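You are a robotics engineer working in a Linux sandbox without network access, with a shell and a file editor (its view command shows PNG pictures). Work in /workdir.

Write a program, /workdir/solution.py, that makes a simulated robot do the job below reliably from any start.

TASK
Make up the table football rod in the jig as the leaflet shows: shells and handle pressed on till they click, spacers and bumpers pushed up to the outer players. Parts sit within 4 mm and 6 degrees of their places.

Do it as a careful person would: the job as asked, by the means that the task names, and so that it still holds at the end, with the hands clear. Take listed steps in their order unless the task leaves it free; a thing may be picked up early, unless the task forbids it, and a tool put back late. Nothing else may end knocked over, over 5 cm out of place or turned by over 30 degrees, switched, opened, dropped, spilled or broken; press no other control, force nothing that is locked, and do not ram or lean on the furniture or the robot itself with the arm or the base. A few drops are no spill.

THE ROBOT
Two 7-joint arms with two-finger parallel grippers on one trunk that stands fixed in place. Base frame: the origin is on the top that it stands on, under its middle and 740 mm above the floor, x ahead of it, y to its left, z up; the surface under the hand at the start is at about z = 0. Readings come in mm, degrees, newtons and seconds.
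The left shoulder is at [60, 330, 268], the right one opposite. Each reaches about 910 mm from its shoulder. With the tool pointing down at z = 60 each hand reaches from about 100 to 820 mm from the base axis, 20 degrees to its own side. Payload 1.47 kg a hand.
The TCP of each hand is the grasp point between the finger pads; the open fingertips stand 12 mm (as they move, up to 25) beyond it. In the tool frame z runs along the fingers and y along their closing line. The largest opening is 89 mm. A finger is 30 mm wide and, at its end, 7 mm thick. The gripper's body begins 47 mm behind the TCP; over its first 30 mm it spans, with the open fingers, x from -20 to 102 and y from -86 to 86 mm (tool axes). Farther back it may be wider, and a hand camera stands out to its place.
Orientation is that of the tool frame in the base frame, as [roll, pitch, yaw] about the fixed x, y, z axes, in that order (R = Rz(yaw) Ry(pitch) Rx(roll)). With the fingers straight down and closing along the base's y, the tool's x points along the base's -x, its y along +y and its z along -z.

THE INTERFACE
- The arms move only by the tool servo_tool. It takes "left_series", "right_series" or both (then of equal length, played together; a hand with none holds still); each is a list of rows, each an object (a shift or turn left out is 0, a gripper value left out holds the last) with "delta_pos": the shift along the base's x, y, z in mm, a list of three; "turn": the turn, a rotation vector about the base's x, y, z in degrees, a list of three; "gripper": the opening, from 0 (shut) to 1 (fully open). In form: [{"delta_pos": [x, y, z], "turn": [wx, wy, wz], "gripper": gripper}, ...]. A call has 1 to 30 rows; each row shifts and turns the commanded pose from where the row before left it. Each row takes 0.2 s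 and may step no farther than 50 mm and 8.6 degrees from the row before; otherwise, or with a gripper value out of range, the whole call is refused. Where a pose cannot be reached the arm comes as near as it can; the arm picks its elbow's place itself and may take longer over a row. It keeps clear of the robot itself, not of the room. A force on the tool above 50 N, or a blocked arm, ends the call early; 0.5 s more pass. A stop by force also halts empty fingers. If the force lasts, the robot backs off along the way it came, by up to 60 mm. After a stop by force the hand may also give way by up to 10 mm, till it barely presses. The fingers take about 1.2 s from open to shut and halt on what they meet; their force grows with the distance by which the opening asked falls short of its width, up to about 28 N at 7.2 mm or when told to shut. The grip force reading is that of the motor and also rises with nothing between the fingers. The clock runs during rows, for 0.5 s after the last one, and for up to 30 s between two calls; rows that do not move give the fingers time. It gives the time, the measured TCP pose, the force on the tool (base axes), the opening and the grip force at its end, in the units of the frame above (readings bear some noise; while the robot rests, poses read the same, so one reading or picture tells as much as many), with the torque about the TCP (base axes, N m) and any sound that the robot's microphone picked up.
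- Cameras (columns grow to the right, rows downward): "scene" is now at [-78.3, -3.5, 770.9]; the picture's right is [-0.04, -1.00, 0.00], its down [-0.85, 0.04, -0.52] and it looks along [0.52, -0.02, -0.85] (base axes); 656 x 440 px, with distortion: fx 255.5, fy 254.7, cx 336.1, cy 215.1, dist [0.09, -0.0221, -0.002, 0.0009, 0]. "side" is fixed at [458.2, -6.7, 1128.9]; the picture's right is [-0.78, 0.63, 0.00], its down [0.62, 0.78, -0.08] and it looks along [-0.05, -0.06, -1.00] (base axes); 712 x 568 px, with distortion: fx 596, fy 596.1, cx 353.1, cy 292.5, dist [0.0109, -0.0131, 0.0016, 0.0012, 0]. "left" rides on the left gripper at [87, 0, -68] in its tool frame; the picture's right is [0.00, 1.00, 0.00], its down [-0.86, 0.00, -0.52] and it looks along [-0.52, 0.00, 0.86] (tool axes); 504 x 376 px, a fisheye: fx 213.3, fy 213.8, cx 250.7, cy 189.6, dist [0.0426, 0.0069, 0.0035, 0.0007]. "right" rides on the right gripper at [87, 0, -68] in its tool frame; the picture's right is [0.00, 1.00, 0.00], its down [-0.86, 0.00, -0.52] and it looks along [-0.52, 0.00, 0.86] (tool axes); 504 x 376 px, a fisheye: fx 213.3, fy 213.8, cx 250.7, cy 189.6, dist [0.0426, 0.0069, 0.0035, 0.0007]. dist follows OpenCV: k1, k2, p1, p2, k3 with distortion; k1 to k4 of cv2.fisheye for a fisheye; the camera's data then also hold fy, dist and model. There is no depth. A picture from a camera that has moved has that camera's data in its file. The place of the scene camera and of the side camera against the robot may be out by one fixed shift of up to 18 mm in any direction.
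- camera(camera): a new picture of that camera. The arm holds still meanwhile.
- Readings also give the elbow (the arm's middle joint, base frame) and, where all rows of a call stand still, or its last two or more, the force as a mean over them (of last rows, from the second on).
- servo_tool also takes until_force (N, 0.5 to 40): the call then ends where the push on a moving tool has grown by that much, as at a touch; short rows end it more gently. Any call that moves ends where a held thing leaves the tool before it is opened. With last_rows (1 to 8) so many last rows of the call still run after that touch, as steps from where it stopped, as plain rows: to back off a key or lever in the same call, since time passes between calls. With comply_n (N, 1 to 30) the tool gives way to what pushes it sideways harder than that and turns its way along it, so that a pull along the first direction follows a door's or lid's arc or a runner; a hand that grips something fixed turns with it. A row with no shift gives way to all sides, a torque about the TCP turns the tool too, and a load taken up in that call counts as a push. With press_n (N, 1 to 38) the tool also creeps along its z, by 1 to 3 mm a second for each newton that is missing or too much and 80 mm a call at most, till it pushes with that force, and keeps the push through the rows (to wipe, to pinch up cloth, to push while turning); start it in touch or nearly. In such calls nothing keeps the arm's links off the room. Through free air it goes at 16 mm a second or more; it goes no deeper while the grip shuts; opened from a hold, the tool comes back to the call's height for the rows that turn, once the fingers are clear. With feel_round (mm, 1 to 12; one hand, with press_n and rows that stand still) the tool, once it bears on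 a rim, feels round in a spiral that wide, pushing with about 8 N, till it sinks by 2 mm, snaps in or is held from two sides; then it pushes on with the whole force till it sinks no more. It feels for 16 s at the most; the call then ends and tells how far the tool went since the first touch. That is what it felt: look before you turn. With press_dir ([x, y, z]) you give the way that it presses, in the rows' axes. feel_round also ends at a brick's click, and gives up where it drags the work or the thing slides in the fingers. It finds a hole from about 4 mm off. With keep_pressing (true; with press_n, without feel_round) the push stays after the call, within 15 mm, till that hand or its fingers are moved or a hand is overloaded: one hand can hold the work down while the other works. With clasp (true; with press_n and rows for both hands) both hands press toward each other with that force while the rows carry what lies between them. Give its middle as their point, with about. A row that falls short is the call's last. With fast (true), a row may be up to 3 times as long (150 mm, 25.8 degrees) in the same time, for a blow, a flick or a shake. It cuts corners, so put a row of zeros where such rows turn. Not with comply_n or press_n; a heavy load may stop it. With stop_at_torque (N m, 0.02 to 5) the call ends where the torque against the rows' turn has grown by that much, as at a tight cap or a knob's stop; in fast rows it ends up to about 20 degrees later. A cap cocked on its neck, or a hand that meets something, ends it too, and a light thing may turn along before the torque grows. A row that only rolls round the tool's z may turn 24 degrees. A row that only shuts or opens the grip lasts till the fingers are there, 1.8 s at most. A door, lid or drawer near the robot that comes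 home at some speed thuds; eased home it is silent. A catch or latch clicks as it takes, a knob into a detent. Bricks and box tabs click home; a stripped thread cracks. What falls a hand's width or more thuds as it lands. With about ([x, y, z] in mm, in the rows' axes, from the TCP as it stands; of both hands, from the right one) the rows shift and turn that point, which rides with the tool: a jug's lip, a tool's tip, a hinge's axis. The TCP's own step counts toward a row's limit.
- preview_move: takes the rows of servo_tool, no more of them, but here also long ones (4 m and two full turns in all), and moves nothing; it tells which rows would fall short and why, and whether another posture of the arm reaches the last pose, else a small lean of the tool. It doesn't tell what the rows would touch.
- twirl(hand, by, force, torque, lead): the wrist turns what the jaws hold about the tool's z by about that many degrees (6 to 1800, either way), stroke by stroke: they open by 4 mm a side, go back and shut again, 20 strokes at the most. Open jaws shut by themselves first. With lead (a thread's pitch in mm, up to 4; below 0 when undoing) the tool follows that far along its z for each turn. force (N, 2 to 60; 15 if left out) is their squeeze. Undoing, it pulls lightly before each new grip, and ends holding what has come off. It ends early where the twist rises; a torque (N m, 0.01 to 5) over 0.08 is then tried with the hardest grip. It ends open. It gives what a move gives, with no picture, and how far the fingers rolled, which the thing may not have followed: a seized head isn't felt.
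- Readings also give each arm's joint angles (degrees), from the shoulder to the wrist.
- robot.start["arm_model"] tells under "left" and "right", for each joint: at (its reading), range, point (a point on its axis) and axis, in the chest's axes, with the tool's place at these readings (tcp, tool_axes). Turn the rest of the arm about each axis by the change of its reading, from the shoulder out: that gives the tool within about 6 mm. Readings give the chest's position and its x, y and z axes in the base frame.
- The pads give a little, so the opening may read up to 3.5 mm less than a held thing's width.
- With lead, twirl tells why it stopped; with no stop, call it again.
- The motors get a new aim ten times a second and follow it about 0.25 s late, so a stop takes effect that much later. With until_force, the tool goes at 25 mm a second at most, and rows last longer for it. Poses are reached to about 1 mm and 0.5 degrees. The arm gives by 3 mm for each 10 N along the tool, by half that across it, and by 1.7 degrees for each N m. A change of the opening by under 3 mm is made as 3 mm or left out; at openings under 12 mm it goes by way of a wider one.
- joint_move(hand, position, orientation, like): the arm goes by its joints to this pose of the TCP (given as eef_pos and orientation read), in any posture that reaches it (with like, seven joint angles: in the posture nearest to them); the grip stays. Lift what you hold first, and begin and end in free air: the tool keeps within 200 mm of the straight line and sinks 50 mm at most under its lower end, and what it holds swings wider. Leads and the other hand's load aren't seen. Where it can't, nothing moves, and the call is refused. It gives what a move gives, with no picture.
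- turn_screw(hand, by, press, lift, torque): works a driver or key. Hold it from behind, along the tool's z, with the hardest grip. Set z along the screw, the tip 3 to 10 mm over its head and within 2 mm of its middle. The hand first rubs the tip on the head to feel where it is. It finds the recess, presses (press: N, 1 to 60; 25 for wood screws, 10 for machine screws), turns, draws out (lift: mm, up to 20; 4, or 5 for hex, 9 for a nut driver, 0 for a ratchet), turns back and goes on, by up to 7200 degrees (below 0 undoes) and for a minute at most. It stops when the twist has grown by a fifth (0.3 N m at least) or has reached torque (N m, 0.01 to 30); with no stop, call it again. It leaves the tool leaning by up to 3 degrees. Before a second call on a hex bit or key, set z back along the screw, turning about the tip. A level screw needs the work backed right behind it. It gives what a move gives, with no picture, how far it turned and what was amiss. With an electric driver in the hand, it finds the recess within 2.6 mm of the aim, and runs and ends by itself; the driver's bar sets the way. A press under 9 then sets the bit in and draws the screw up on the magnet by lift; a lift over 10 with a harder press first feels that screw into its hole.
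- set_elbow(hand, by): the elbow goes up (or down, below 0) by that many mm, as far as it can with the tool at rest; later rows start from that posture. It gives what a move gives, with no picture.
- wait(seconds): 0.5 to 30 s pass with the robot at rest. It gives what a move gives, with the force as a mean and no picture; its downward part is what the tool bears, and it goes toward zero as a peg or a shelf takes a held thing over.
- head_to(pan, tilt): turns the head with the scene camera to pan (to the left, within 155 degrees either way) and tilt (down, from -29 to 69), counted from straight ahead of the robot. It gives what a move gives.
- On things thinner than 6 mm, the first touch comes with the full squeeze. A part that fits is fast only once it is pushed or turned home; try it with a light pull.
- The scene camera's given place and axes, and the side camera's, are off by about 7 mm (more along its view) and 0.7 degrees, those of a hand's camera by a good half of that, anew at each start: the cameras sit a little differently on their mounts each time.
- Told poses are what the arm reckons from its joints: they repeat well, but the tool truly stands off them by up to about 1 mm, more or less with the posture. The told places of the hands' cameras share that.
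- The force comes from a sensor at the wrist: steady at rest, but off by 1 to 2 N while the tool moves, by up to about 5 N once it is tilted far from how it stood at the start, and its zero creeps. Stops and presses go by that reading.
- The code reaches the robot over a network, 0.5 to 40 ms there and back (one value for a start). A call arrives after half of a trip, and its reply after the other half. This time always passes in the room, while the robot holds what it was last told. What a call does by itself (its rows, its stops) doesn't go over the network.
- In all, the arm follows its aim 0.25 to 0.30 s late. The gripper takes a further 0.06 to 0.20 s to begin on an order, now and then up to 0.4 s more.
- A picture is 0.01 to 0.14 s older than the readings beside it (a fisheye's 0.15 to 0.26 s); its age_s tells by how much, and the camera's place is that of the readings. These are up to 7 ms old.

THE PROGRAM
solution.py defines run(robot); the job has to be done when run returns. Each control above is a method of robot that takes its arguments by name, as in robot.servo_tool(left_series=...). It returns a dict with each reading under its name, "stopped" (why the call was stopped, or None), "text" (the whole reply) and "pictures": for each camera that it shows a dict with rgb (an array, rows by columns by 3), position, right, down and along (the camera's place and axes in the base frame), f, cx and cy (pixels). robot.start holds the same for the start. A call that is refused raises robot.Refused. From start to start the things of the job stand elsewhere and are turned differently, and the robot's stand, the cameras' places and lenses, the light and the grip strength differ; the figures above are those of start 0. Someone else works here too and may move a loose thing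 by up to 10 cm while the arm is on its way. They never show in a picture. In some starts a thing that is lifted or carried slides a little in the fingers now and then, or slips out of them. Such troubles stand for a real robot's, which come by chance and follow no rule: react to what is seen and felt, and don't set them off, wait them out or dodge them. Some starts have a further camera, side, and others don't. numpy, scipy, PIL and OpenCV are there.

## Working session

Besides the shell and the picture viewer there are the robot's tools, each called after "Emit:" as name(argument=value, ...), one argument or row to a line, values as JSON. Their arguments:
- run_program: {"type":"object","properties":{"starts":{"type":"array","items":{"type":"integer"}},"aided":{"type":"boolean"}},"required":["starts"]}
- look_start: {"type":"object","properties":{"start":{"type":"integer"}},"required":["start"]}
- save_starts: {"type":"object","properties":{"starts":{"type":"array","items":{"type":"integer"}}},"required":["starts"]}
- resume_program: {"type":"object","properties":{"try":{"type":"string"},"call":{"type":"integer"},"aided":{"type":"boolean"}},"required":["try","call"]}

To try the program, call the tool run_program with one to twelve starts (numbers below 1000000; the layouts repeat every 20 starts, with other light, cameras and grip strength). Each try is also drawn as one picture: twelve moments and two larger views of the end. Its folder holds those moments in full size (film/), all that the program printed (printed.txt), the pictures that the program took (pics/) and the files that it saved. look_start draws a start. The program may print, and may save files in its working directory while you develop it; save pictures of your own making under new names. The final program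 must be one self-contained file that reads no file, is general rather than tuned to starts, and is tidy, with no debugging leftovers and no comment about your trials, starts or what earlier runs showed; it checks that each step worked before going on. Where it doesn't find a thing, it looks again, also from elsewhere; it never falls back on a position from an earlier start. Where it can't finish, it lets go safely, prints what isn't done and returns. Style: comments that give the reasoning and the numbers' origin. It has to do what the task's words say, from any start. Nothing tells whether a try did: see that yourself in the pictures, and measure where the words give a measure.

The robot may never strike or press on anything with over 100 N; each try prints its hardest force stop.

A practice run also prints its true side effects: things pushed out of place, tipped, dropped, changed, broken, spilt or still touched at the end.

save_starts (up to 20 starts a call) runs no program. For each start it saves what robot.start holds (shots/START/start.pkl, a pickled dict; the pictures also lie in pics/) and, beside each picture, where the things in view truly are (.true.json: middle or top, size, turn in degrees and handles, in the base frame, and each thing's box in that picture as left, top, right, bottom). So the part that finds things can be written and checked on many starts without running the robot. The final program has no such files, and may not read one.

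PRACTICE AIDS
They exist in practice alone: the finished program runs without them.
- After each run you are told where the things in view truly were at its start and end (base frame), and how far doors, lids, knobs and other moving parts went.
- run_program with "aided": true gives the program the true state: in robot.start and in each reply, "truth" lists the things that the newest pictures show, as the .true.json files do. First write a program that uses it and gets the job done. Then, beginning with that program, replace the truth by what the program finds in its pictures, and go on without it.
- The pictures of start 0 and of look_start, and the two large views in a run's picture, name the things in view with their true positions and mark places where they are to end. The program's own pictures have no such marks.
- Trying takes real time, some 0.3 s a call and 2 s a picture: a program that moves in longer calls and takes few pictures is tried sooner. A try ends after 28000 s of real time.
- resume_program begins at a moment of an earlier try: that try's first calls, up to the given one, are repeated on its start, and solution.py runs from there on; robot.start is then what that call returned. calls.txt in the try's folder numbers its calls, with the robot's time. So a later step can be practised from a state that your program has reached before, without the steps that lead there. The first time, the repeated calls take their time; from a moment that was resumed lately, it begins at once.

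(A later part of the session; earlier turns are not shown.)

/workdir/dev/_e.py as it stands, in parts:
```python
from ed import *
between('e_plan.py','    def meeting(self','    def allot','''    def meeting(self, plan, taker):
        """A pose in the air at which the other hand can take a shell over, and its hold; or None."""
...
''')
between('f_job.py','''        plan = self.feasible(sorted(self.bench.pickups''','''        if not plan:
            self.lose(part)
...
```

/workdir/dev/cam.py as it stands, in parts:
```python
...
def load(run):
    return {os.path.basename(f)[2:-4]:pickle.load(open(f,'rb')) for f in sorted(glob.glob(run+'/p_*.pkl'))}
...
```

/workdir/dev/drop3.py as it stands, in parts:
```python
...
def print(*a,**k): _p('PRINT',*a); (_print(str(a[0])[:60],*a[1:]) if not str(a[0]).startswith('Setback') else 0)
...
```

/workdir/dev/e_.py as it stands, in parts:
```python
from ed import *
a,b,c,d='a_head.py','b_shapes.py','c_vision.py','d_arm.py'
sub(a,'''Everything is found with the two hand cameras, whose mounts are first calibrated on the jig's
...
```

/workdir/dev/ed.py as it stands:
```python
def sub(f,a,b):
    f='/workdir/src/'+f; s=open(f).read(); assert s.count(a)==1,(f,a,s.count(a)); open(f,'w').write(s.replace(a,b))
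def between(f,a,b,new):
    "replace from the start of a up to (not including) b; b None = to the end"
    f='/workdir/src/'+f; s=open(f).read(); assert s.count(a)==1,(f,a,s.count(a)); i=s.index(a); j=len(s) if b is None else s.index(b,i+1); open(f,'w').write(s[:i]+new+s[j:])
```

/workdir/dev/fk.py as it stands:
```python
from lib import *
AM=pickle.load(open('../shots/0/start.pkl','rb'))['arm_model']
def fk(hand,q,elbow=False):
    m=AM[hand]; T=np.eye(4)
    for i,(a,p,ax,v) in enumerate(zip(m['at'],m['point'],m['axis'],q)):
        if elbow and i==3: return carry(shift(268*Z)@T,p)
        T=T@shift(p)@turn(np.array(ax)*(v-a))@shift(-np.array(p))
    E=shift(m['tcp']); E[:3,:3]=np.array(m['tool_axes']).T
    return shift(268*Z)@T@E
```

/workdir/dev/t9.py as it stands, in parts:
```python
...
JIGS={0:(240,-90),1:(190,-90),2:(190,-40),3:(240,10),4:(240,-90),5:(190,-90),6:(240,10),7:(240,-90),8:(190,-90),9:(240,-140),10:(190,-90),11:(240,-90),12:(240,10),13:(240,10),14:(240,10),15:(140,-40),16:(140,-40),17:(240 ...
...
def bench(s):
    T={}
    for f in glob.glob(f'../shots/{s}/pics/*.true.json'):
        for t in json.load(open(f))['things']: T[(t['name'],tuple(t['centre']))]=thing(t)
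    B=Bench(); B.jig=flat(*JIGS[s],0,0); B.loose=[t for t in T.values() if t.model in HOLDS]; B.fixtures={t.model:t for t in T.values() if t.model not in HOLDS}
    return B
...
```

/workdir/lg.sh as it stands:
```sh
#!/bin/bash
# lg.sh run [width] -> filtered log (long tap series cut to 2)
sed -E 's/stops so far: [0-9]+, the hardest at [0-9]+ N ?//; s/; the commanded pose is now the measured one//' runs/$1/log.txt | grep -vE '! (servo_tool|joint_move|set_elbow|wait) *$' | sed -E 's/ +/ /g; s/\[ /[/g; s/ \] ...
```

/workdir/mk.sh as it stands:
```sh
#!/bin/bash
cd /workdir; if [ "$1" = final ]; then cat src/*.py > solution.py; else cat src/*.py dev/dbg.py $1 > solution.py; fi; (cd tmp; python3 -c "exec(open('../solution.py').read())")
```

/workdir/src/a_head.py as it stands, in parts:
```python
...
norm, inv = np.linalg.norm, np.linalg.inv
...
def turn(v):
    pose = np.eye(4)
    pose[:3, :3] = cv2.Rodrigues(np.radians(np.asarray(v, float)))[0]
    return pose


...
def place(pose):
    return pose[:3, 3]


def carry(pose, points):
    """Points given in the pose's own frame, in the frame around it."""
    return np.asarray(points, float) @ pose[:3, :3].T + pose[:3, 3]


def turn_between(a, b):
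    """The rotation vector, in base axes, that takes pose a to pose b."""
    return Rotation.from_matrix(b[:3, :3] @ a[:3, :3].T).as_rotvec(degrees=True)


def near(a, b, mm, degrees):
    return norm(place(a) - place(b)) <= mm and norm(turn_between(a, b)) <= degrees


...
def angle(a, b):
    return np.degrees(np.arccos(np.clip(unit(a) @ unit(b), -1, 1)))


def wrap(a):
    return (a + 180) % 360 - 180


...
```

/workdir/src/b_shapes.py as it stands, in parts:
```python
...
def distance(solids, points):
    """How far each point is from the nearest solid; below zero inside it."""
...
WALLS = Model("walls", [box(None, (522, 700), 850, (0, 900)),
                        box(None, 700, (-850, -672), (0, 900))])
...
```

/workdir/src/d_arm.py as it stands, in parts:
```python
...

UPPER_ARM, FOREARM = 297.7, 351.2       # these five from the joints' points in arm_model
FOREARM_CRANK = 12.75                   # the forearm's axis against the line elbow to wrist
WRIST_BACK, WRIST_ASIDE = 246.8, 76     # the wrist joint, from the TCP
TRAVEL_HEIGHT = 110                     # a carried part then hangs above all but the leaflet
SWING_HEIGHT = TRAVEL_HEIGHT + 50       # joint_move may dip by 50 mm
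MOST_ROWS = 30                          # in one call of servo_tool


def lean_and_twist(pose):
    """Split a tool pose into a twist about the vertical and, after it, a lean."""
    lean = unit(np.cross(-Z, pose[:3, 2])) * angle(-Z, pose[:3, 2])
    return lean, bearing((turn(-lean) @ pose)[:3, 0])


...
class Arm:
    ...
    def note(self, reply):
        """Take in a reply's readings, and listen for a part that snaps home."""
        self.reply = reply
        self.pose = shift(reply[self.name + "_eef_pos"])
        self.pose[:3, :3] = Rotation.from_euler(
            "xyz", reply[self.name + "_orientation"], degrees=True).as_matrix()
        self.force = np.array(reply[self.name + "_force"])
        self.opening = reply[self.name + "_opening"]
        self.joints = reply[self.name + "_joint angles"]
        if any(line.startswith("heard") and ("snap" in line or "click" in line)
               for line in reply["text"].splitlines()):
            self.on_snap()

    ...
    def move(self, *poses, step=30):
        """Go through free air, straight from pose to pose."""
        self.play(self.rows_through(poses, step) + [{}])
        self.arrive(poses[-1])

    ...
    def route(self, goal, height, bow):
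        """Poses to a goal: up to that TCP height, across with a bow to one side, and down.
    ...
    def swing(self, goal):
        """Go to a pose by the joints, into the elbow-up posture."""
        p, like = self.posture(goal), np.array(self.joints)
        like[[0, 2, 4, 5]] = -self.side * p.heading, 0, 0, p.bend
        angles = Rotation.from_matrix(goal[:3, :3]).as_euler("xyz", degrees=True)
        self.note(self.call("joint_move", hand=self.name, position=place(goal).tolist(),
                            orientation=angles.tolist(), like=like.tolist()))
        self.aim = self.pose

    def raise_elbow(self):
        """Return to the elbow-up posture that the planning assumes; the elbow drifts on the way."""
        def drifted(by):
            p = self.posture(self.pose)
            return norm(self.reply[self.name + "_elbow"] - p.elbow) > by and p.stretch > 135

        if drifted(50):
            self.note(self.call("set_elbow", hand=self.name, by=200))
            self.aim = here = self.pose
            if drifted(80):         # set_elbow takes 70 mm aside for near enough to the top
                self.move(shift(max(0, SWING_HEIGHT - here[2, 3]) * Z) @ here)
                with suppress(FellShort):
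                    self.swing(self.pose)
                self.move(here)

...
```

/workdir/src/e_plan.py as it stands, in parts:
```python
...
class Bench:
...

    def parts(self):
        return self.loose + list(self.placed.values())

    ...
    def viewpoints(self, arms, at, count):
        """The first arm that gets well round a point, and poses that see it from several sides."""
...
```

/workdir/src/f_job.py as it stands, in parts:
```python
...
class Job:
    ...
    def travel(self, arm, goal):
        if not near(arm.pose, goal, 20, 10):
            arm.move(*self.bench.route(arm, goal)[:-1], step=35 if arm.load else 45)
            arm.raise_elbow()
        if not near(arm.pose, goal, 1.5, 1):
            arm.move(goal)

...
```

```bash
cd /workdir && cut -c1-220 runs/035_start97/log.txt; cat runs/03[124]*/jm.txt | cut -c1-160 | head -50
```

```text
c2 90s start [256.9 213.  149.3] elbow [  87.  -157.7  508.9] model [ 118.  -169.8  512.1] q [-93.2 -26.1 160.2  97.   10.   58.7 -47.6]
c3 91s  [256.9 213.  149.3] elbow [  87.  -157.7  508.9] model [ 118.  -169.8  512.1] q [-93.2 -26.1 160.2  97.   10.   58.7 -47.6]
c4 92s  [267.  182.9 159.7] elbow [  76. -177.  523.] model [ 114.9 -193.7  526.9] q [-86.2 -21.9 150.7 103.1  12.3  58.1 -45.3]
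c5 93s  [277.3 152.7 169.8] elbow [  76.1 -201.   535.9] model [ 110.8 -217.   538.7] q [-84.3 -16.8 147.3 108.5  10.6  57.5 -40.6]
c6 94s  [287.2 122.8 179. ] elbow [  78.1 -225.   546. ] model [ 105.3 -239.6  548. ] q [-82.6 -11.9 143.9 113.3   8.2  57.2 -35.4]
c7 95s  [297.6  92.1 189.7] elbow [  81.8 -254.   554.9] model [  97.7 -262.9  555.6] q [-81.2  -6.2 140.7 117.7   4.6  57.3 -29.2]
c8 96s  [308.2  61.7 199.6] elbow [  88.  -280.8  559.9] model [  90.  -282.9  560.4] q [-80.7  -0.9 138.  121.    1.   58.4 -23.3]
c9 98s  [318.6  31.4 209.6] elbow [  93.8 -310.8  563. ] model [  80.1 -301.9  563.7] q [-80.9   4.8 136.3 123.9  -4.   59.8 -16.4]
c10 99s  [328.3   1.8 220.2] elbow [  94.1 -338.9  564.2] model [  68.7 -319.2  565.4] q [-87.1   9.8 140.1 126.4  -7.3  61.5 -10.8]
c11 100s  [338.9 -28.8 229.6] elbow [  95.1 -366.9  561.1] model [  56.4 -333.9  565.7] q [-89.   15.  139.3 128.4 -11.   63.4  -5.3]
c12 101s  [348.5 -58.9 239.9] elbow [  89.1 -389.   557.9] model [  43.3 -345.8  564.8] q [-93.9  19.  141.1 129.9 -13.1  65.6  -1.4]
c13 102s  [358.8 -89.1 249.8] elbow [  84.8 -409.1  554. ] model [  31.9 -352.6  563.5] q [-96.3  22.8 140.5 130.3 -15.3  68.6   2.8]
c14 103s  [ 369.3 -119.3  259.2] elbow [  76.1 -425.   550. ] model [  20.2 -357.2  561.8] q [-100.5   25.8  141.1  130.8  -16.9   70.8    6. ]
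c15 105s       ! servo_tool the right forearm leant on something, up to 24 N stopped in row 3 (right hand): the arm was blocked (forearm on something outside); the commanded pose is now the measured one
c15 105s STOP [ 375.5 -137.3  266.3] elbow [  62.1 -424.   550. ] model [  14.  -358.2  560.8] q [-107.2   25.9  144.9  130.7  -15.6   71.7    5.9]
c15 105s END real 21 cpu 0
8 right -29.9 -31.5 30.1 129.9 15.5 78.4 173.3 -25.3 -30.3 26.7 130.1 13.4 77.8 175.4 80
8 right -26.2 -30.5 27.3 129.9 13.8 78.0 175.0 -26.2 -30.5 27.3 129.9 13.8 78.0 175.0 82
8 right -26.0 -30.4 27.2 129.9 13.7 78.0 175.0 -26.0 -30.4 27.2 129.9 13.7 78.0 175.0 82
245 right 169.8 56.5 -129.2 157.3 42.9 72.0 -81.9 44.4 -36.2 0.6 160.4 0.3 55.6 -45.3 2
8 right -34.4 -32.9 33.2 129.6 17.6 79.3 171.1 -26.0 -30.4 27.1 129.9 13.6 78.0 175.0 82
8 right -32.9 -32.5 32.2 129.7 16.9 79.1 171.8 -25.9 -30.5 27.1 129.9 13.6 78.1 175.0 82
8 right -29.5 -31.4 29.8 129.8 15.3 78.4 173.5 -25.7 -30.3 27.0 129.9 13.5 77.9 175.2 81
196 right 167.2 37.1 -131.5 151.0 31.3 59.9 -77.6 37.8 -25.0 -0.1 152.9 0.0 52.3 -52.1 1
8 right -25.9 -30.3 27.1 129.8 13.7 78.1 175.1 -25.9 -30.3 27.1 129.8 13.7 78.1 175.1 80
548 right 24.0 -45.0 -31.4 160.9 -6.9 73.4 51.0 2.7 -39.2 -10.7 160.7 6.6 73.4 37.5 38
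8 right -32.2 -32.1 31.7 129.7 16.6 78.9 172.1 -25.1 -30.2 26.5 129.9 13.3 77.9 175.4 79
8 right -34.4 -33.0 33.3 129.7 17.7 79.2 171.0 -25.2 -30.3 26.6 130.0 13.4 77.9 175.3 80
309 right 171.9 46.9 -125.2 151.6 40.8 66.4 -73.3 53.9 -27.1 -3.1 154.4 -1.5 52.7 -38.1 8
8 right -37.4 -34.1 35.3 129.5 19.2 79.9 169.6 -25.5 -30.3 26.8 129.9 13.5 77.9 175.3 81
10 left 43.6 -30.8 -27.8 129.9 -14.0 78.2 -157.8 17.1 -26.8 -7.1 130.4 -3.2 76.2 -168.4 19
355 right 23.0 -47.6 26.9 163.5 22.4 62.6 31.4 40.3 -43.8 9.9 164.2 8.3 59.3 43.5 37
8 right -31.3 -32.0 31.0 129.9 16.2 78.6 172.6 -26.2 -30.6 27.3 130.0 13.9 77.9 175.0 83
8 right -29.7 -31.5 29.9 129.8 15.4 78.5 173.3 -25.3 -30.3 26.6 130.0 13.4 77.9 175.3 80
125 right 14.9 -58.1 25.7 168.0 23.3 69.1 110.3 27.9 -54.4 13.0 168.7 11.9 65.6 120.6 58
8 right -26.6 -30.5 27.6 129.8 13.9 78.2 174.7 -26.6 -30.5 27.6 129.8 13.9 78.2 174.7 82
691 right 166.6 66.0 -126.3 158.0 48.4 79.9 -130.4 46.5 -38.9 0.5 162.1 0.2 56.8 -88.0 1
8 right -32.4 -32.3 31.8 129.7 16.7 79.0 172.0 -25.8 -30.4 27.0 129.9 13.6 78.0 175.1 81
8 right -31.3 -31.9 31.2 129.7 16.2 78.8 172.7 -25.6 -30.2 26.9 129.9 13.5 78.0 175.3 81
8 left -34.5 -33.0 33.3 129.5 17.8 79.4 171.0 -26.6 -30.6 27.6 129.8 14.0 78.1 174.7 84
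145 right 90.2 -32.2 -68.5 146.7 87.7 51.7 -49.6 88.6 -30.2 -67.5 146.7 88.7 53.7 -49.6 143
559 right 168.0 70.5 -138.7 165.6 30.2 89.5 -46.5 34.2 -54.6 -0.2 167.9 -2.5 78.3 -9.6 1
176 left 122.7 -24.2 -106.7 162.1 -65.4 -64.8 89.5 108.1 -89.4 -75.3 173.3 16.7 -23.9 -2.2 414
190 left 17.0 22.9 -54.4 80.1 -161.7 -86.3 143.6 91.9 -76.5 -50.5 108.4 -61.2 121.0 33.0 352
274 left 49.2 -60.6 -43.4 162.9 -38.4 73.2 48.7 18.6 -47.0 -15.7 165.3 -12.7 61.0 25.7 62
659 right 16.6 -64.5 32.7 168.2 30.5 75.1 113.3 35.6 -57.5 15.1 169.6 14.2 68.0 128.5 71
976 right 168.2 59.5 -138.7 162.7 22.4 87.3 -42.6 33.5 -45.7 -1.0 163.8 -5.0 81.5 -10.4 4
985 right 20.1 -72.9 25.3 172.7 24.7 79.8 113.1 33.2 -68.9 13.3 173.5 13.0 75.5 124.6 72
89 right 19.8 -27.8 -31.0 131.5 0.8 75.1 -98.2 -10.4 -23.4 -6.0 131.2 12.2 76.5 -109.3 14
8 right -37.8 -34.3 35.6 129.6 19.5 80.0 169.4 -25.2 -30.3 26.6 129.9 13.4 78.0 175.4 80
8 right -25.6 -30.5 26.9 130.0 13.6 78.0 175.1 -25.6 -30.5 26.9 130.0 13.6 78.0 175.1 81
8 right -25.7 -30.4 26.9 130.0 13.5 77.9 175.2 -25.7 -30.4 26.9 130.0 13.5 77.9 175.2 81
728 right 48.2 -40.0 -19.8 143.8 0.2 66.4 -58.3 30.8 -37.3 -6.0 143.5 10.7 67.4 -67.9 23
1041 right 32.6 -30.7 -27.5 135.2 1.2 70.6 -82.3 11.6 -27.0 -10.4 134.9 10.7 71.7 -91.2 28
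1155 right 15.1 -50.4 37.6 161.4 31.1 65.9 72.6 39.0 -42.3 15.0 162.9 12.0 58.9 89.1 55
1639 right 32.5 -30.7 -27.4 135.3 1.3 70.4 -82.3 11.5 -27.2 -10.2 135.0 10.8 71.5 -91.2 28
8 right -32.6 -32.5 31.9 129.8 16.9 79.0 171.8 -26.0 -30.6 27.1 130.1 13.8 78.0 174.9 82
8 left -29.6 -31.5 29.8 129.8 15.4 78.6 173.3 -25.7 -30.5 26.9 130.0 13.6 78.0 175.1 81
8 right -30.9 -31.8 30.7 129.6 15.9 78.9 172.8 -25.2 -30.3 26.6 129.8 13.3 78.1 175.3 80
242 right 175.3 48.4 -123.5 154.9 65.5 60.1 98.1 52.6 -26.9 3.7 159.8 23.4 32.4 128.2 9
323 right 166.4 59.3 -127.3 156.8 45.1 74.6 -84.6 44.3 -36.3 -0.2 160.5 -0.3 55.8 -45.5 1
```

```bash
cd /workdir && ./mk.sh; grep -l " 414$\| 143$" runs/03*/jm.txt; cd dev; cat > k11.py <<'EOF'
from fk import *
import glob
np.set_printoptions(precision=0,suppress=True,linewidth=200)
for f in sorted(glob.glob('../runs/0[23]*/jm.txt')):
    for l in open(f):
        w=l.split(); a=np.array(w[2:9],float); b=np.array(w[9:16],float)
        if abs(a-b).max()<40: continue
        P=[fk(w[1],a+s*(b-a)) for s in np.linspace(0,1,21)]
        D=np.array([place(p)-place(P[0]) for p in P])
        print(f[8:-7],w[0],w[1],place(P[0]),place(P[-1]),a[:3],b[:3],'dev',D.min(0),D.max(0),'turn %.0f'%max(norm(turn_between(P[0],p)) for p in P))
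EOF
python3 k11.py
```

```text
runs/034_start81/jm.txt
runs/034_start82/jm.txt
027_start75 111 left [ 156. -191.  110.] [ 155. -190.  110.] [-48. -46. 109.] [-100.  -21.  175.] dev [ -1.   0. -55.] [11. 33.  0.] turn 10
027_start77 74 right [250. 213. 110.] [252. 213. 112.] [-56. -59. 104.] [-102.  -28.  171.] dev [  0. -48. -67.] [19.  0.  2.] turn 12
027_start77 84 right [252. 252. 108.] [252. 253. 110.] [-65. -56. 115.] [-99. -35. 169.] dev [ -0. -27. -41.] [13.  1.  2.] turn 7
028_start20 6 right [ 400. -280.  300.] [ 400. -280.  300.] [ 72. -44. -46.] [ 32. -28. -19.] dev [-6. -2. -0.] [ 0.  0. 15.] turn 2
028_start25 231 left [439. 423. 330.] [439. 422. 330.] [ 66. -43. -56.] [ 20. -20. -28.] dev [-11.  -3.   0.] [ 0.  1. 26.] turn 3
028_start25 324 left [440. 420. 330.] [441. 420. 329.] [ 59. -35. -54.] [ 17. -19. -25.] dev [-7. -1. -1.] [ 0.  1. 17.] turn 2
028_start25 335 left [440. 419. 331.] [440. 419. 330.] [ 70. -45. -57.] [ 15. -19. -24.] dev [-15.  -3.  -0.] [ 0.  2. 34.] turn 4
028_start25 346 left [439. 421. 331.] [439. 420. 330.] [ 69. -45. -56.] [  7. -18. -17.] dev [-18.  -5.  -0.] [ 0.  3. 40.] turn 4
028_start25 358 left [439. 421. 329.] [440. 421. 329.] [ 71. -46. -57.] [ 29. -22. -35.] dev [-11.  -3.  -0.] [ 0.  1. 23.] turn 2
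028_start25 368 left [441. 420. 330.] [440. 419. 330.] [ 78. -54. -57.] [ 26. -21. -32.] dev [-19.  -6.  -0.] [ 0.  2. 37.] turn 3
028_start25 382 left [440. 420. 330.] [441. 420. 330.] [ 73. -49. -57.] [ 25. -21. -32.] dev [-14.  -3.  -0.] [ 1.  2. 30.] turn 3
028_start25 392 left [439. 419. 330.] [439. 418. 331.] [ 75. -51. -56.] [ 20. -20. -27.] dev [-19.  -5.   0.] [ 1.  3. 38.] turn 4
028_start25 449 left [440. 421. 330.] [440. 419. 330.] [ 71. -47. -57.] [  5. -18. -16.] dev [-22.  -6.   0.] [ 0.  4. 47.] turn 5
028_start25 470 left [439. 420. 330.] [439. 420. 330.] [ 77. -54. -56.] [ 20. -20. -28.] dev [-21.  -5.  -1.] [ 0.  3. 42.] turn 4
028_start25 493 left [438. 420. 331.] [438. 418. 330.] [ 75. -52. -56.] [ 26. -21. -32.] dev [-16.  -5.  -0.] [ 0.  2. 32.] turn 3
028_start30 41 left [ 210. -129.  110.] [ 211. -131.  110.] [16. 22. 59.] [60. 12. 12.] dev [ -4.  -1. -18.] [0. 7. 0.] turn 3
028_start30 184 left [438. 420. 330.] [439. 419. 330.] [ 56. -34. -52.] [ -5. -18.  -7.] dev [-11.  -3.   0.] [ 1.  1. 29.] turn 3
028_start56 41 right [160. -43. 150.] [160. -43. 150.] [  2. -61.  62.] [ 49. -29.  22.] dev [-6. -3. -0.] [ 0.  0. 31.] turn 3
028_start56 297 right [ 390. -552.  330.] [ 389. -551.  330.] [ 33. -30. -52.] [ -9. -18. -21.] dev [-5.  0. -1.] [ 0.  3. 14.] turn 2
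028_start56 305 left [391. 469. 330.] [391. 468. 329.] [ 57. -51. -51.] [  7. -26. -24.] dev [-14.  -5.  -1.] [ 0.  0. 26.] turn 3
028_start56 343 right [ 387. -550.  330.] [ 388. -551.  330.] [ 59. -55. -57.] [ 10. -21. -36.] dev [-16.  -0.   0.] [ 1.  9. 35.] turn 3
028_start56 516 left [391. 469. 331.] [391. 468. 331.] [ 55. -49. -51.] [  8. -26. -24.] dev [-12.  -5.  -1.] [ 0.  0. 23.] turn 2
028_start56 672 right [ 153. -480.  110.] [ 153. -480.  110.] [-16. -49. -56.] [-60. -30.  -9.] dev [-4. -6. -0.] [ 0.  0. 15.] turn 3
028_start56 676 right [400. -78. 280.] [400. -78. 280.] [-39. -34.  56.] [  5. -18.  22.] dev [-5. -2. -0.] [ 0.  0. 21.] turn 2
028_start56 760 right [  13. -490.  110.] [  13. -491.  111.] [-60. -55. -60.] [-103.  -32.  -14.] dev [-7. -1.  0.] [ 0.  0. 17.] turn 3
028_start56 884 right [  58. -507.  110.] [  58. -507.  111.] [-41. -71. -69.] [-95. -32. -11.] dev [-16.  -1.   0.] [ 0.  0. 34.] turn 5
028_start56 1022 right [ 225. -287.  109.] [ 224. -288.  108.] [-39. -67.  67.] [ 13. -31.  13.] dev [-0. -0. -1.] [ 0. 13. 30.] turn 4
028_start56 1411 right [ 193. -476.  110.] [ 193. -476.  110.] [-13. -45. -49.] [-52. -32.  -7.] dev [-2. -5.  0.] [ 0.  0. 11.] turn 2
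028_start56 1533 right [  17. -508.  110.] [  16. -508.  110.] [-45. -69. -70.] [-108.  -28.   -6.] dev [-18.  -1.  -0.] [ 0.  1. 43.] turn 7
028_start56 1536 right [330. -78. 280.] [330. -78. 279.] [-47. -65.  51.] [ 10. -31.  22.] dev [-16. -12.  -1.] [ 1.  0. 38.] turn 3
028_start56 1672 right [ 172. -473.  109.] [ 173. -474.  111.] [-30. -68. -55.] [-63. -50. -12.] dev [-5. -2.  0.] [ 0.  0. 12.] turn 1
028_start56 1905 right [ 241. -325.  109.] [ 240. -325.  109.] [-44. -60.  64.] [ 13. -30.   3.] dev [-1.  0. -1.] [ 3. 14. 29.] turn 5
028_start56 1971 right [  65. -497.  110.] [  66. -497.  111.] [-46. -66. -64.] [-86. -37. -20.] dev [-8. -1.  0.] [ 1.  0. 18.] turn 3
031_start104 245 right [ 253. -138.  160.] [ 253. -137.  161.] [ 170.   56. -129.] [ 44. -36.   1.] dev [-122. -101. -140.] [0. 4. 0.] turn 46
031_start108 196 right [ 311. -135.  160.] [ 311. -136.  159.] [ 167.   37. -132.] [ 38. -25.  -0.] dev [ -82.  -58. -130.] [0. 6. 0.] turn 30
032_start60 309 right [255. -91. 160.] [255. -91. 160.] [ 172.   47. -125.] [ 54. -27.  -3.] dev [ -85.  -87. -137.] [1. 0. 0.] turn 36
032_start69 691 right [ 238. -139.  160.] [ 239. -139.  160.] [ 167.   66. -126.] [ 46. -39.   0.] dev [-134. -117. -135.] [1. 2. 0.] turn 52
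034_start81 559 right [ 199. -247.  160.] [ 199. -247.  159.] [ 168.   70. -139.] [ 34. -55.  -0.] dev [-161.  -86.  -76.] [ 0. 16.  0.] turn 62
034_start82 176 left [330.  17. 309.] [330.  17. 308.] [ 123.  -24. -107.] [108. -89. -75.] dev [  0.   0. -29.] [63.  9.  0.] turn 15
034_start82 190 left [440. 471. 330.] [440. 471. 330.] [ 17.  23. -54.] [ 92. -76. -50.] dev [  -1. -101.   -0.] [195. 104. 409.] turn 103
034_start82 976 right [ 200. -261.  159.] [ 200. -262.  160.] [ 168.   60. -139.] [ 34. -46.  -1.] dev [-131.  -70.  -72.] [ 0. 15.  0.] turn 51
034_start98 242 right [240. -20. 161.] [241. -20. 160.] [ 175.   48. -124.] [ 53. -27.   4.] dev [ -87. -104. -166.] [6. 0. 0.] turn 37
034_start98 323 right [ 255. -140.  161.] [ 255. -141.  160.] [ 166.   59. -127.] [ 44. -36.  -0.] dev [-125. -104. -139.] [0. 2. 0.] turn 47
```

Emit:
save_starts(
  starts=[37,57,77,97],
)

```text
shots/37: start.pkl, pics/000_scene.true.json, pics/000_right.true.json, pics/000_left.true.json, pics/000_side.true.json
shots/57: start.pkl, pics/000_scene.true.json, pics/000_right.true.json, pics/000_left.true.json, pics/000_side.true.json
shots/77: start.pkl, pics/000_scene.true.json, pics/000_right.true.json, pics/000_left.true.json, pics/000_side.true.json
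shots/97: start.pkl, pics/000_scene.true.json, pics/000_right.true.json, pics/000_left.true.json, pics/000_side.true.json
```

```bash
cd /workdir && for x in "031_start104 245" "031_start108 196" "032_start69 691" "034_start98 242" "034_start98 323"; do set -- $x; echo "== $x"; ./lg.sh $1 130 | awk -v c=$2 '{n=substr($1,2)+0; if(n>c-16 && n<c+8) print}'; sed -n "$(($2-1)),$(($2+1))p" runs/$1/calls.txt | tr '\n' ' '; echo; done; cd dev; python3 - <<'EOF'
import pickle,glob
for s in (17,37,57,77,97):
    d=pickle.load(open('../shots/%d/start.pkl'%s,'rb')); print(s,d['right_eef_pos'],d['right_orientation'],d['right_elbow'],d['right_joint angles'],d['left_eef_pos'])
EOF
```

```text
== 031_start104 245
c231 feel lay l [0 0 -24] -> True went [-0.8 -1.3 -18.3] at [254.3 -137.7 52.7] F [-0.6 0.3 -1.7] g 13.7
c238 fit inspect rod [54, 55] [-1.9 0.2 -0.8 0 0 -0.1] share 0.66 pres 0.64 
c250 feel centre_rod r [0 1.9 0] -> False went [0.4 0.7 -0.5] at [255.2 -137.3 49.6] F [-0.5 -0.4 -0.3] g 13.7
244 438.8 s servo_tool 245 443.4 s joint_move 246 444.6 s servo_tool 
== 031_start108 196
c187 feel set_down r [0 0 -30] -> True went [-0.1 -0.6 -24.6] at [425.4 -572.5 28.6] F [-0.1 -0.4 0.2] g 26.0
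c192 TAKE right rod cost 14 w 14 [310.6 -90.1 30] tw 90/0 -> [205.1 -89.8 38] tw 90/0
c199 fit locate rod [39] [-0.4 -0.2 -0.1 0 0 0] share 0.96 pres 0.85 
c199 fit locate rod [39] [-1.2 -2.9 -0.1 0 0 0] share 0.96 pres 0.85 
195 352.0 s servo_tool 196 355.5 s joint_move 197 356.7 s servo_tool 
== 032_start69 691
c678 feel take l [-20 0 0] -> True went [-0.6 -0.2 1] at [191.4 -140.5 68.7] F [0.4 0 -0.5] g 23.9
c678 PRINT Setback: the front is caught under the rod.
c682 feel set_down l [0 0 -30] -> True went [0 0 -25.1] at [192 -140.3 66.9] F [-0.2 -0.1 0.8] g 23.9
690 1333.6 s servo_tool 691 1337.2 s joint_move 692 1338.4 s servo_tool 
== 034_start98 242
c227 PRINT Setback: dropped on purpose.
c244 STUDY back [45, 46, 47] [240.7 10 38] -> ba [264.9 61.5 -0.1] up [0 0 1] err [-0.2 -0.2 -0.7] -0.3 tilt 0
c249 TAKE left back cost 31 w 25.6 [264.9 61.5 0] tw -20/0 -> [290.9 137.8 0] tw -45/0
241 436.4 s servo_tool 242 439.9 s joint_move 243 441.0 s servo_tool 
== 034_start98 323
c317 feel lay r [0 0 -24] -> True went [-0.2 -0.3 -20] at [254.6 -186 49.8] F [0.6 -0.1 -2.9] g 13.6
c329 fit inspect rod [58, 59] [-0.2 0.7 -1 0 0 0] share 0.75 pres 0.68 err [-0.9 0.2 -1] 0.3 tilt 90
322 585.3 s servo_tool 323 589.1 s joint_move 324 590.2 s servo_tool 
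17 [462.7, 13.6, 296.5] [-180.0, 0.1, 179.9] [142.1, -269.0, 547.9] [31.8, 10.0, 9.7, 93.6, -1.8, 76.5, -138.2] [403.7, 493.2, 297.5]
37 [461.3, 27.6, 304.3] [-180.0, 0.0, -179.9] [147.1, -262.0, 543.9] [33.9, 11.8, 8.8, 90.0, -1.8, 78.4, -137.1] [374.5, 520.0, 300.7]
57 [386.5, 61.5, 309.1] [180.0, 0.0, -180.0] [115.0, -268.0, 554.0] [43.8, 6.0, 6.8, 96.5, -0.7, 77.6, -129.3] [404.7, 409.9, 334.9]
77 [462.7, 11.7, 335.8] [180.0, 0.0, -180.0] [143.0, -269.0, 547.1] [30.5, 10.2, 11.1, 86.9, -2.0, 83.0, -138.3] [386.9, 520.9, 327.4]
97 [534.7, -9.8, 300.2] [-180.0, 0.0, 180.0] [193.0, -264.0, 526.0] [20.1, 20.0, 17.7, 80.2, -6.1, 80.7, -142.2] [460.0, 466.4, 246.4]
```

```bash
cd /workdir && cp -r src src_v2e && cd dev && cat ed.py && sed -n 236,256p ../src/b_shapes.py && python3 - <<'EOF'
from ed import *
sub('d_arm','''        self.joints = reply[self.name + "_joint angles"]
''','''        self.joints = reply[self.name + "_joint angles"]
        self.elbow = np.array(reply[self.name + "_elbow"])
''')
sub('d_arm','''UPPER_ARM, FOREARM = 297.7, 351.2       # these five from the joints' points in arm_model
FOREARM_CRANK = 12.75                   # the forearm's axis against the line elbow to wrist
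WRIST_BACK, WRIST_ASIDE = 246.8, 76     # the wrist joint, from the TCP
TRAVEL_HEIGHT = 110                     # a carried part then hangs above all but the leaflet
SWING_HEIGHT = TRAVEL_HEIGHT + 50       # joint_move may dip by 50 mm
MOST_ROWS = 30                          # in one call of servo_tool
''','''UPPER_ARM, FOREARM = 297.7, 351.2           # these six from the joints' points in arm_model
UPPER_CRANK, FOREARM_CRANK = 10.2, 12.75    # a link's axis against the line from joint to joint
WRIST_BACK, WRIST_ASIDE = 246.8, 76         # the wrist joint, from the TCP
TRAVEL_HEIGHT = 110                         # a carried part then hangs above all but the leaflet
SWING_HEIGHT = TRAVEL_HEIGHT + 50           # joint_move may dip by 50 mm
MOST_ROWS = 30                              # in one call of servo_tool
''')
sub('d_arm','''        like[[0, 2, 4, 5]] = -self.side * p.heading, 0, 0, p.bend
''','''        lean = 90 - angle(p.elbow - self.shoulder, carry(turn(p.heading * Z), X)) - UPPER_CRANK
        like[[0, 1, 2, 4, 5]] = -self.side * p.heading, lean, 0, 0, p.bend
        like[6] += wrap(self.side * p.roll - like[6])
''')
sub('d_arm','''    def raise_elbow(self):
''','''    def raise_elbow(self, leeway=80):
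''')
sub('d_arm','''            return norm(self.reply[self.name + "_elbow"] - p.elbow) > by and p.stretch > 135

        if drifted(50):
''','''            return norm(self.elbow - p.elbow) > by and p.stretch > 135

        if drifted(min(50, leeway)):
''')
sub('d_arm','''            if drifted(80):         # set_elbow takes''','''            if drifted(leeway):     # set_elbow takes''')
sub('e_plan','''    def parts(self):
''','''    def elbow_room(self, point):
        """How far an elbow, 90 mm thick, could go from a point before it met a wall."""
        if self.jig is None:
            return np.inf
        return distance(WALLS.solids, carry(inv(self.jig), [point]))[0] - 45

    def parts(self):
''')
sub('f_job','''        if not near(arm.pose, goal, 20, 10):
            arm.move(*self.bench.route(arm, goal)[:-1], step=35 if arm.load else 45)
            arm.raise_elbow()
''','''        """Take a hand to a pose. Beside a wall it goes in stages, to keep the elbow in check."""
        if not near(arm.pose, goal, 20, 10):
            poses, step = self.bench.route(arm, goal)[:-1], 35 if arm.load else 45
            passed, room = 0, self.bench.elbow_room
            while passed < len(poses) and room(arm.shoulder) < 250:
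                stage = max(1, int(room(arm.elbow) / 30))       # it goes up to 30 mm for each pose
                with suppress(FellShort):
                    arm.move(*poses[passed:passed + stage], step=step)
                passed += stage
                if room(arm.elbow) < 45:
                    arm.raise_elbow(20)
            arm.move(*poses[passed:] or poses[-1:], step=step)
            arm.raise_elbow()
''')
EOF
cd .. && ./mk.sh
```

```text
def sub(f,a,b):
    f='/workdir/src/'+f; s=open(f).read(); assert s.count(a)==1,(f,a,s.count(a)); open(f,'w').write(s.replace(a,b))
def between(f,a,b,new):
    "replace from the start of a up to (not including) b; b None = to the end"
    f='/workdir/src/'+f; s=open(f).read(); assert s.count(a)==1,(f,a,s.count(a)); i=s.index(a); j=len(s) if b is None else s.index(b,i+1); open(f,'w').write(s[:i]+new+s[j:])
    patch("white", (3, 3), (20, 200), 3 * LEAFLET_RISE, True),
    patch("no white", (-8, -4), (20, 200), 0, True),
    patch("white", (25, 25), (20, 200), 25 * LEAFLET_RISE, True),
    patch("white", (12, 12), (195, 205), 12 * LEAFLET_RISE, True),
    patch("green", (12, 12), (217, 227), 12 * LEAFLET_RISE, True)])

# The jig is screwed down, so the top's edges, and the walls behind two of them, are in its frame.
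TOP = [box(None, (-325, 522), (-672, 595), 1000)]
WALLS = Model("walls", [box(None, (522, 700), 850, (0, 900)),
                        box(None, 700, (-850, -672), (0, 900))])

# The robot's own feet: the camera pole with its plate, and the two arms' columns with the room
# that preview_move insists on round them.
STAND = Model("stand", [
    drum(None, [60, y, height / 2], 2, diameter, height) for y in (-330, 330)
    for diameter, height in ((170, 90), (148, 320))] + [
    drum(None, [0, 0, 40], 2, 92, 80), box(None, (-40, 68), 27, (80, 104)),
    box(None, 20, 20, (0, 700))])

Traceback (most recent call last):
  File "<stdin>", line 2, in <module>
  File "/workdir/dev/ed.py", line 2, in sub
    f='/workdir/src/'+f; s=open(f).read(); assert s.count(a)==1,(f,a,s.count(a)); open(f,'w').write(s.replace(a,b))
                           ~~~~^^^
FileNotFoundError: [Errno 2] No such file or directory: '/workdir/src/d_arm'
```

```bash
cd /workdir && ./lg.sh 034_start94 140 | grep -v "fit " | head -70
```

```text
c67 seen lea bat rod fr[500 -454]/89:0.99 fr[330 -344]/-174:0.99 fr[383 -418]/0:0.99 ba[443 443]/168:0.98 ba[513 296]/4:0.98 ba[185 419]/158
c75 STUDY handle [22, 23, 24] [461 -45.3 26.5] -> ha [461.4 -44.6 27] up [0 0 1] err [0.4 1.4 0] 0.1 tilt 89
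c81 TAKE left back cost 63 w 25.6 [185 418.9 0] tw -22/24 -> [257.3 447.8 0] tw 135/24
c92 feel set_down l [0 0 -30] -> True went [0.1 0.8 -25.3] at [236.2 469.8 31.8] F [0.9 1 0.2] g 26.0
c97 TAKE left back cost 28 w 31.6 [513.2 296.5 0] tw 4/0 -> [240.1 -139.4 24] tw -0/0
c104 DROP back row 4
c105 ! servo_tool heard: thud
c108 PRINT Setback: dropped on purpose.
c117 STUDY back [27, 28, 29] [404.9 122.4 38] -> ba [468.3 191.5 1.1] up [0 0 1] err [0.1 -0.2 0.6] -0.3 tilt 0
c121 TAKE left back cost 25 w 31.6 [468.3 191.5 0] tw 25/0 -> [240.1 -139.4 24] tw -0/0
c134 feel lay l [0 0 -16] -> True went [0.3 0.8 -11.8] at [253.6 -140.1 52.9] F [-0.5 0 0.2] g 32.0
c146 TAKE left back cost 30 w 31.6 [443.4 443.4 0] tw 168/0 -> [240.2 10.6 24] tw -0/0
c159 feel lay l [0 0 -16] -> True went [-0.5 0.4 -10.2] at [254.7 10.5 52.4] F [-0.3 0.1 0.5] g 32.0
c170 TAKE left back cost 19 w 31.6 [257.3 447.8 0] tw -45/0 -> [240.2 160.6 24] tw -0/0
c180 DROP back row 0
c184 PRINT Setback: dropped on purpose.
c195 STUDY back [39, 40, 41] [245.6 396.8 38] -> None err [108.7 65.2 32.8] 22.5 tilt 0
c221 STUDY back [49, 50, 51] [220.5 25.6 0] -> None err [-19.5 15.6 -24.5] 31.3 tilt 0
c229 STUDY back [52, 53, 54] [210.7 -122.1 0] -> None err [-29.3 17.9 -24.5] -50.8 tilt 0
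c229 seen lea bat rod ba[142 338]/-64:0.86 ba[221 26]/31:0.53 ba[211 -122]/129:0.53
c247 STUDY back [59, 60, 61] [379.5 -402 0] -> None err [139.5 -262 -24.5] 13.2 tilt 0
c254 STUDY back [62, 63, 64] [227 25.2 0] -> None err [-13 15.2 -24.5] 25.4 tilt 0
c254 seen lea bat rod ba[379 -402]/13:0.67 ba[227 25]/25:0.59 ba[221 -122]/40:0.52
c275 STUDY back [70, 71, 72] [212.7 25.1 0] -> None err [-27.3 15.1 -24.5] 23.8 tilt 0
c281 STUDY back [73, 74, 75] [215.4 -0.5 0] -> None err [-24.6 -10.5 -24.5] -25.3 tilt 0
c281 seen lea bat rod ba[143 340]/-65:0.75 ba[213 25]/24:0.55 ba[215 -0]/-25:0.53
c281 PRINT Setback: a back is not to be found.
c311 STUDY back [83, 84, 85] [221.6 24.6 0] -> None err [-18.4 14.6 -24.5] 28.3 tilt 0
c311 seen lea bat rod ba[142 339]/-65:0.85 ba[222 25]/28:0.53 ba[216 -122]/127:0.51
c330 STUDY back [90, 91, 92] [380.7 -401.8 0] -> None err [140.7 -261.8 -24.5] 12.8 tilt 0
c337 STUDY back [93, 94, 95] [227.2 25.8 0] -> None err [-12.8 15.8 -24.5] 26.0 tilt 0
c337 seen lea bat rod ba[381 -402]/13:0.67 ba[227 26]/26:0.59 ba[220 -121]/43:0.51
c359 STUDY back [101, 102, 103] [213.9 23.4 0] -> None err [-26.1 13.4 -24.5] 23.1 tilt 0
c365 STUDY back [104, 105, 106] [215 0.3 0] -> None err [-25 -9.7 -24.5] -25.4 tilt 0
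c365 seen lea bat rod ba[143 340]/-64:0.72 ba[214 23]/23:0.57 ba[215 0]/-25:0.55
c365 PRINT Setback: a back is not to be found.
c395 STUDY back [114, 115, 116] [224.2 -1.3 0] -> None err [-15.8 -11.3 -24.5] -25.7 tilt 0
c401 STUDY back [117, 118, 119] [219.8 -122.7 0] -> None err [-20.2 17.3 -24.5] 31.3 tilt 0
c401 seen lea bat rod ba[143 339]/-64:0.85 ba[224 -1]/-26:0.55 ba[220 -123]/31:0.53
c420 STUDY back [124, 125, 126] [330 -334 0] -> None err [90 -194 -24.5] -5.7 tilt 0
c426 STUDY back [127, 128, 129] [380.4 -401.8 0] -> None err [140.4 -261.8 -24.5] 12.9 tilt 0
c432 STUDY back [130, 131, 132] [226.9 25.6 0] -> None err [-13.1 15.6 -24.5] 25.8 tilt 0
c432 seen lea bat rod fr[330 -334]/174:0.76 ba[380 -402]/13:0.69 ba[227 26]/26:0.59
c452 STUDY back [138, 139, 140] [214 25.9 0] -> None err [-26 15.9 -24.5] 24.9 tilt 0
c458 STUDY rod [141, 142, 143] [369 19.7 30] -> ro [369 19.7 30.3] up [0 0 1] err [0.9 0.3 0.5] 0.1 tilt 90
c458 seen lea bat rod ba[143 340]/-64:0.75 ba[214 26]/25:0.55 ba[339 93]/-148:0.51 ro[369 20]/95:0.92 ro[-43 -309]/90:0.65 ro[-40 517]/89:0.
c458 PRINT Setback: a back is not to be found.
c480 seen lea bat rod ba[143 339]/-65:0.85 ba[211 -123]/132:0.51 ba[214 28]/136:0.49
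c498 STUDY back [155, 156, 157] [380.7 -402.4 0] -> None err [140.7 -262.4 -24.5] 12.4 tilt 0
c504 STUDY back [158, 159, 160] [227.7 26.1 0] -> None err [-12.3 16.1 -24.5] 26.6 tilt 0
c512 STUDY back [161, 162, 163] [220.5 -122.3 0] -> None err [-19.5 17.7 -24.5] 41.2 tilt 0
c512 seen lea bat rod ba[381 -402]/12:0.68 ba[228 26]/27:0.59 ba[220 -122]/41:0.52
c532 STUDY back [169, 170, 171] [213.6 22.9 0] -> None err [-26.4 12.9 -24.5] 23.0 tilt 0
c532 seen lea bat rod ba[143 340]/-64:0.75 ba[214 23]/23:0.59 ba[210 -130]/28:0.51
c532 PRINT Setback: a back is not to be found.
c563 STUDY back [179, 180, 181] [484.4 -459.4 0] -> None err [244.4 -319.4 -24.5] -69.7 tilt 0
c563 seen lea bat rod ba[141 338]/-62:0.87 ba[484 -459]/110:0.57 ba[220 26]/31:0.52
c582 STUDY back [186, 187, 188] [380.4 -401.4 0] -> None err [140.4 -261.4 -24.5] 12.4 tilt 0
c589 STUDY back [189, 190, 191] [227.4 26.2 0] -> None err [-12.6 16.2 -24.5] 25.9 tilt 0
c589 seen lea bat rod ba[380 -401]/12:0.69 ba[227 26]/26:0.59 ba[141 341]/-62:0.51
c609 STUDY back [197, 198, 199] [213.5 22.4 0] -> None err [-26.5 12.4 -24.5] 25.1 tilt 0
c609 seen lea bat rod ba[142 340]/-65:0.75 ba[214 22]/25:0.56 ba[475 -436]/159:0.51
c609 PRINT Setback: a back is not to be found.
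c633 seen lea bat rod ba[141 338]/-63:0.85 ba[211 -124]/133:0.51 ba[213 31]/134:0.49
c651 STUDY back [211, 212, 213] [329.5 -333.7 0] -> None err [89.5 -193.7 -24.5] -6.0 tilt 0
c657 STUDY back [214, 215, 216] [380.6 -401.6 0] -> None err [140.6 -261.6 -24.5] 12.5 tilt 0
c663 STUDY back [217, 218, 219] [227.1 25.6 0] -> None err [-12.9 15.6 -24.5] 25.4 tilt 0
c663 seen lea bat rod fr[329 -334]/174:0.74 ba[381 -402]/13:0.69 ba[227 26]/25:0.59
c684 STUDY back [225, 226, 227] [213 26.1 0] -> None err [-27 16.1 -24.5] 26.0 tilt 0
c684 seen lea bat rod ba[142 340]/-65:0.76 ba[213 26]/26:0.55 ba[340 88]/-149:0.50
```

```bash
cd /workdir; grep -c "self.elbow" src/d_arm.py; cd dev && python3 - <<'EOF'
from ed import *
sub('d_arm.py','''        self.joints = reply[self.name + "_joint angles"]
''','''        self.joints = reply[self.name + "_joint angles"]
        self.elbow = np.array(reply[self.name + "_elbow"])
''')
between('d_arm.py','UPPER_ARM, FOREARM =','''

def lean_and_twist''','''UPPER_ARM, FOREARM = 297.7, 351.2           # these six from the joints' points in arm_model
UPPER_CRANK, FOREARM_CRANK = 10.2, 12.75    # a link's axis against the line from joint to joint
WRIST_BACK, WRIST_ASIDE = 246.8, 76         # the wrist joint, from the TCP
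TRAVEL_HEIGHT = 110                         # a carried part then hangs above all but the leaflet
SWING_HEIGHT = TRAVEL_HEIGHT + 50           # joint_move may dip by 50 mm
MOST_ROWS = 30                              # in one call of servo_tool
''')
sub('d_arm.py','''        like[[0, 2, 4, 5]] = -self.side * p.heading, 0, 0, p.bend
''','''        lean = 90 - angle(p.elbow - self.shoulder, carry(turn(p.heading * Z), X)) - UPPER_CRANK
        like[[0, 1, 2, 4, 5]] = -self.side * p.heading, lean, 0, 0, p.bend
        like[6] += wrap(self.side * p.roll - like[6])
''')
sub('d_arm.py','def raise_elbow(self):','def raise_elbow(self, leeway=80):')
sub('d_arm.py','norm(self.reply[self.name + "_elbow"] - p.elbow)','norm(self.elbow - p.elbow)')
sub('d_arm.py','if drifted(50):','if drifted(min(50, leeway)):')
sub('d_arm.py','if drifted(80):         #','if drifted(leeway):     #')
sub('e_plan.py','''    def parts(self):
''','''    def elbow_room(self, point):
        """How far an elbow, 90 mm thick, could go from a point before it met a wall."""
        if self.jig is None:
            return np.inf
        return distance(WALLS.solids, carry(inv(self.jig), [point]))[0] - 45

    def parts(self):
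''')
sub('f_job.py','''        if not near(arm.pose, goal, 20, 10):
            arm.move(*self.bench.route(arm, goal)[:-1], step=35 if arm.load else 45)
            arm.raise_elbow()
''','''        """Take a hand to a pose. Beside a wall it goes in stages, to keep the elbow in check."""
        if not near(arm.pose, goal, 20, 10):
            poses, step = self.bench.route(arm, goal)[:-1], 35 if arm.load else 45
            passed, room = 0, self.bench.elbow_room
            while passed < len(poses) and room(arm.shoulder) < 250:
                stage = max(1, int(room(arm.elbow) / 30))       # it goes up to 30 mm for each pose
                with suppress(FellShort):
                    arm.move(*poses[passed:passed + stage], step=step)
                passed += stage
                if room(arm.elbow) < 45:
                    arm.raise_elbow(20)
            arm.move(*poses[passed:] or poses[-1:], step=step)
            arm.raise_elbow()
''')
EOF
cd .. && ./mk.sh; sed -n 1,30p dev/t9.py | cut -c1-200
```

```text
0
# offline planner test on the true layouts
from lib import *
JIGS={0:(240,-90),1:(190,-90),2:(190,-40),3:(240,10),4:(240,-90),5:(190,-90),6:(240,10),7:(240,-90),8:(190,-90),9:(240,-140),10:(190,-90),11:(240,-90),12:(240,10),13:(240,10),14:(240,10),15:(140,-40),
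def thing(t):
    n=t['name']; x,y,z=t['centre']; a=t['yaw']
    if 'back' in n: return Thing(BACK,flat(x,y,0,a+90))
    if 'front' in n: return Thing(FRONT,flat(x,y,0,a+90))
    if 'steel' in n: return Thing(ROD,flat(x,y,30,a+90)@shift(32.5*X))
    if 'spacer' in n: return Thing(SPACER,flat(x,y,22.5,a))
    if 'bumper' in n: return Thing(BUMPER,flat(x,y,25,a))
    if 'handle' in n: return Thing(HANDLE,flat(x,y,27,a+180))
    if 'batten' in n: return Thing(BATTEN,flat(x,y,0,a+90))
    if 'rest' in n: return Thing(REST,flat(x,y,0,a+90))
    return Thing(LEAFLET,flat(x,y,0,a+90)@shift(-96.5*X))
def mk(n):
    a=Arm.__new__(Arm); a.name=n; a.side=1 if n=='left' else -1; a.shoulder=np.array([60,330*a.side,268.]); a.shunned=[]; a.pose=tool_pose([400,300*a.side,300],0); return a
def bench(s):
    T={}
    for f in glob.glob(f'../shots/{s}/pics/*.true.json'):
        for t in json.load(open(f))['things']: T[(t['name'],tuple(t['centre']))]=thing(t)
    B=Bench(); B.jig=flat(*JIGS[s],0,0); B.loose=[t for t in T.values() if t.model in HOLDS]; B.fixtures={t.model:t for t in T.values() if t.model not in HOLDS}
    return B
arms=[mk('left'),mk('right')]
def d(p,B):
    a,b=p.source@p.hold.tool,p.target@p.hold.tool; w=way_out(p.arm,Thing(p.part.model,p.source),p.hold,B.things(p.part))
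    return '%s%s:%.0f(%.0f/%.0f>%.0f/%.0f)%s'%(p.arm.name[0].upper(),p.part.model.name[:2],p.cost,lean_and_twist(a)[1],angle(a[:3,2],-Z),lean_and_twist(b)[1],angle(b[:3,2],-Z),'S%.0f'%norm(w) if w.any
if __name__=='__main__':
  for s in map(int,sys.argv[1:]):
    B=bench(s); t=time.time(); o=[]
    def stage(part,seat):
```

```bash
cd /workdir/dev && cat > k12.py <<'EOF'
from t9 import *
B=bench(int(sys.argv[1])); jx,jy=JIGS[int(sys.argv[1])]
ys=range(jy+570,jy-660,-40)
for x in range(jx+480,jx-320,-40):
    o=''
    for y in ys:
        if min(np.hypot(x-60,abs(y)-330),np.hypot(x,y))<70: o+='#'; continue
        n=len(B.viewpoints(arms,np.array([x,y,0.]),4)[1]); o+='.' if n==4 else str(n)
    print('%4d'%x,o)
print(ys)
EOF
time python3 k12.py 14
```

```text
 720 ....311111100000000001111133311
 680 ........3110000000000133.....31
 640 .........3222111111122........3
 600 ..........332221111123........3
 560 ..............................2
 520 ..............................2
 480 ..............................3
 440 ..............................3
 400 ..............................3
 360 ..............................3
 320 ..............................3
 280 ..............................3
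 240 ..............................2
 200 ..............................2
 160 ......333............3333.....1
 120 .....0##2............2##03....1
  80 ....1###13..........31###1....1
  40 ....0###12.333##333.21###0...30
   0 ....20##11232####23211##01....0
 -40 ....3110100100##0010010102...30
range(580, -650, -40)
real	0m55.269s
user	0m53.557s
sys	0m0.202s
```

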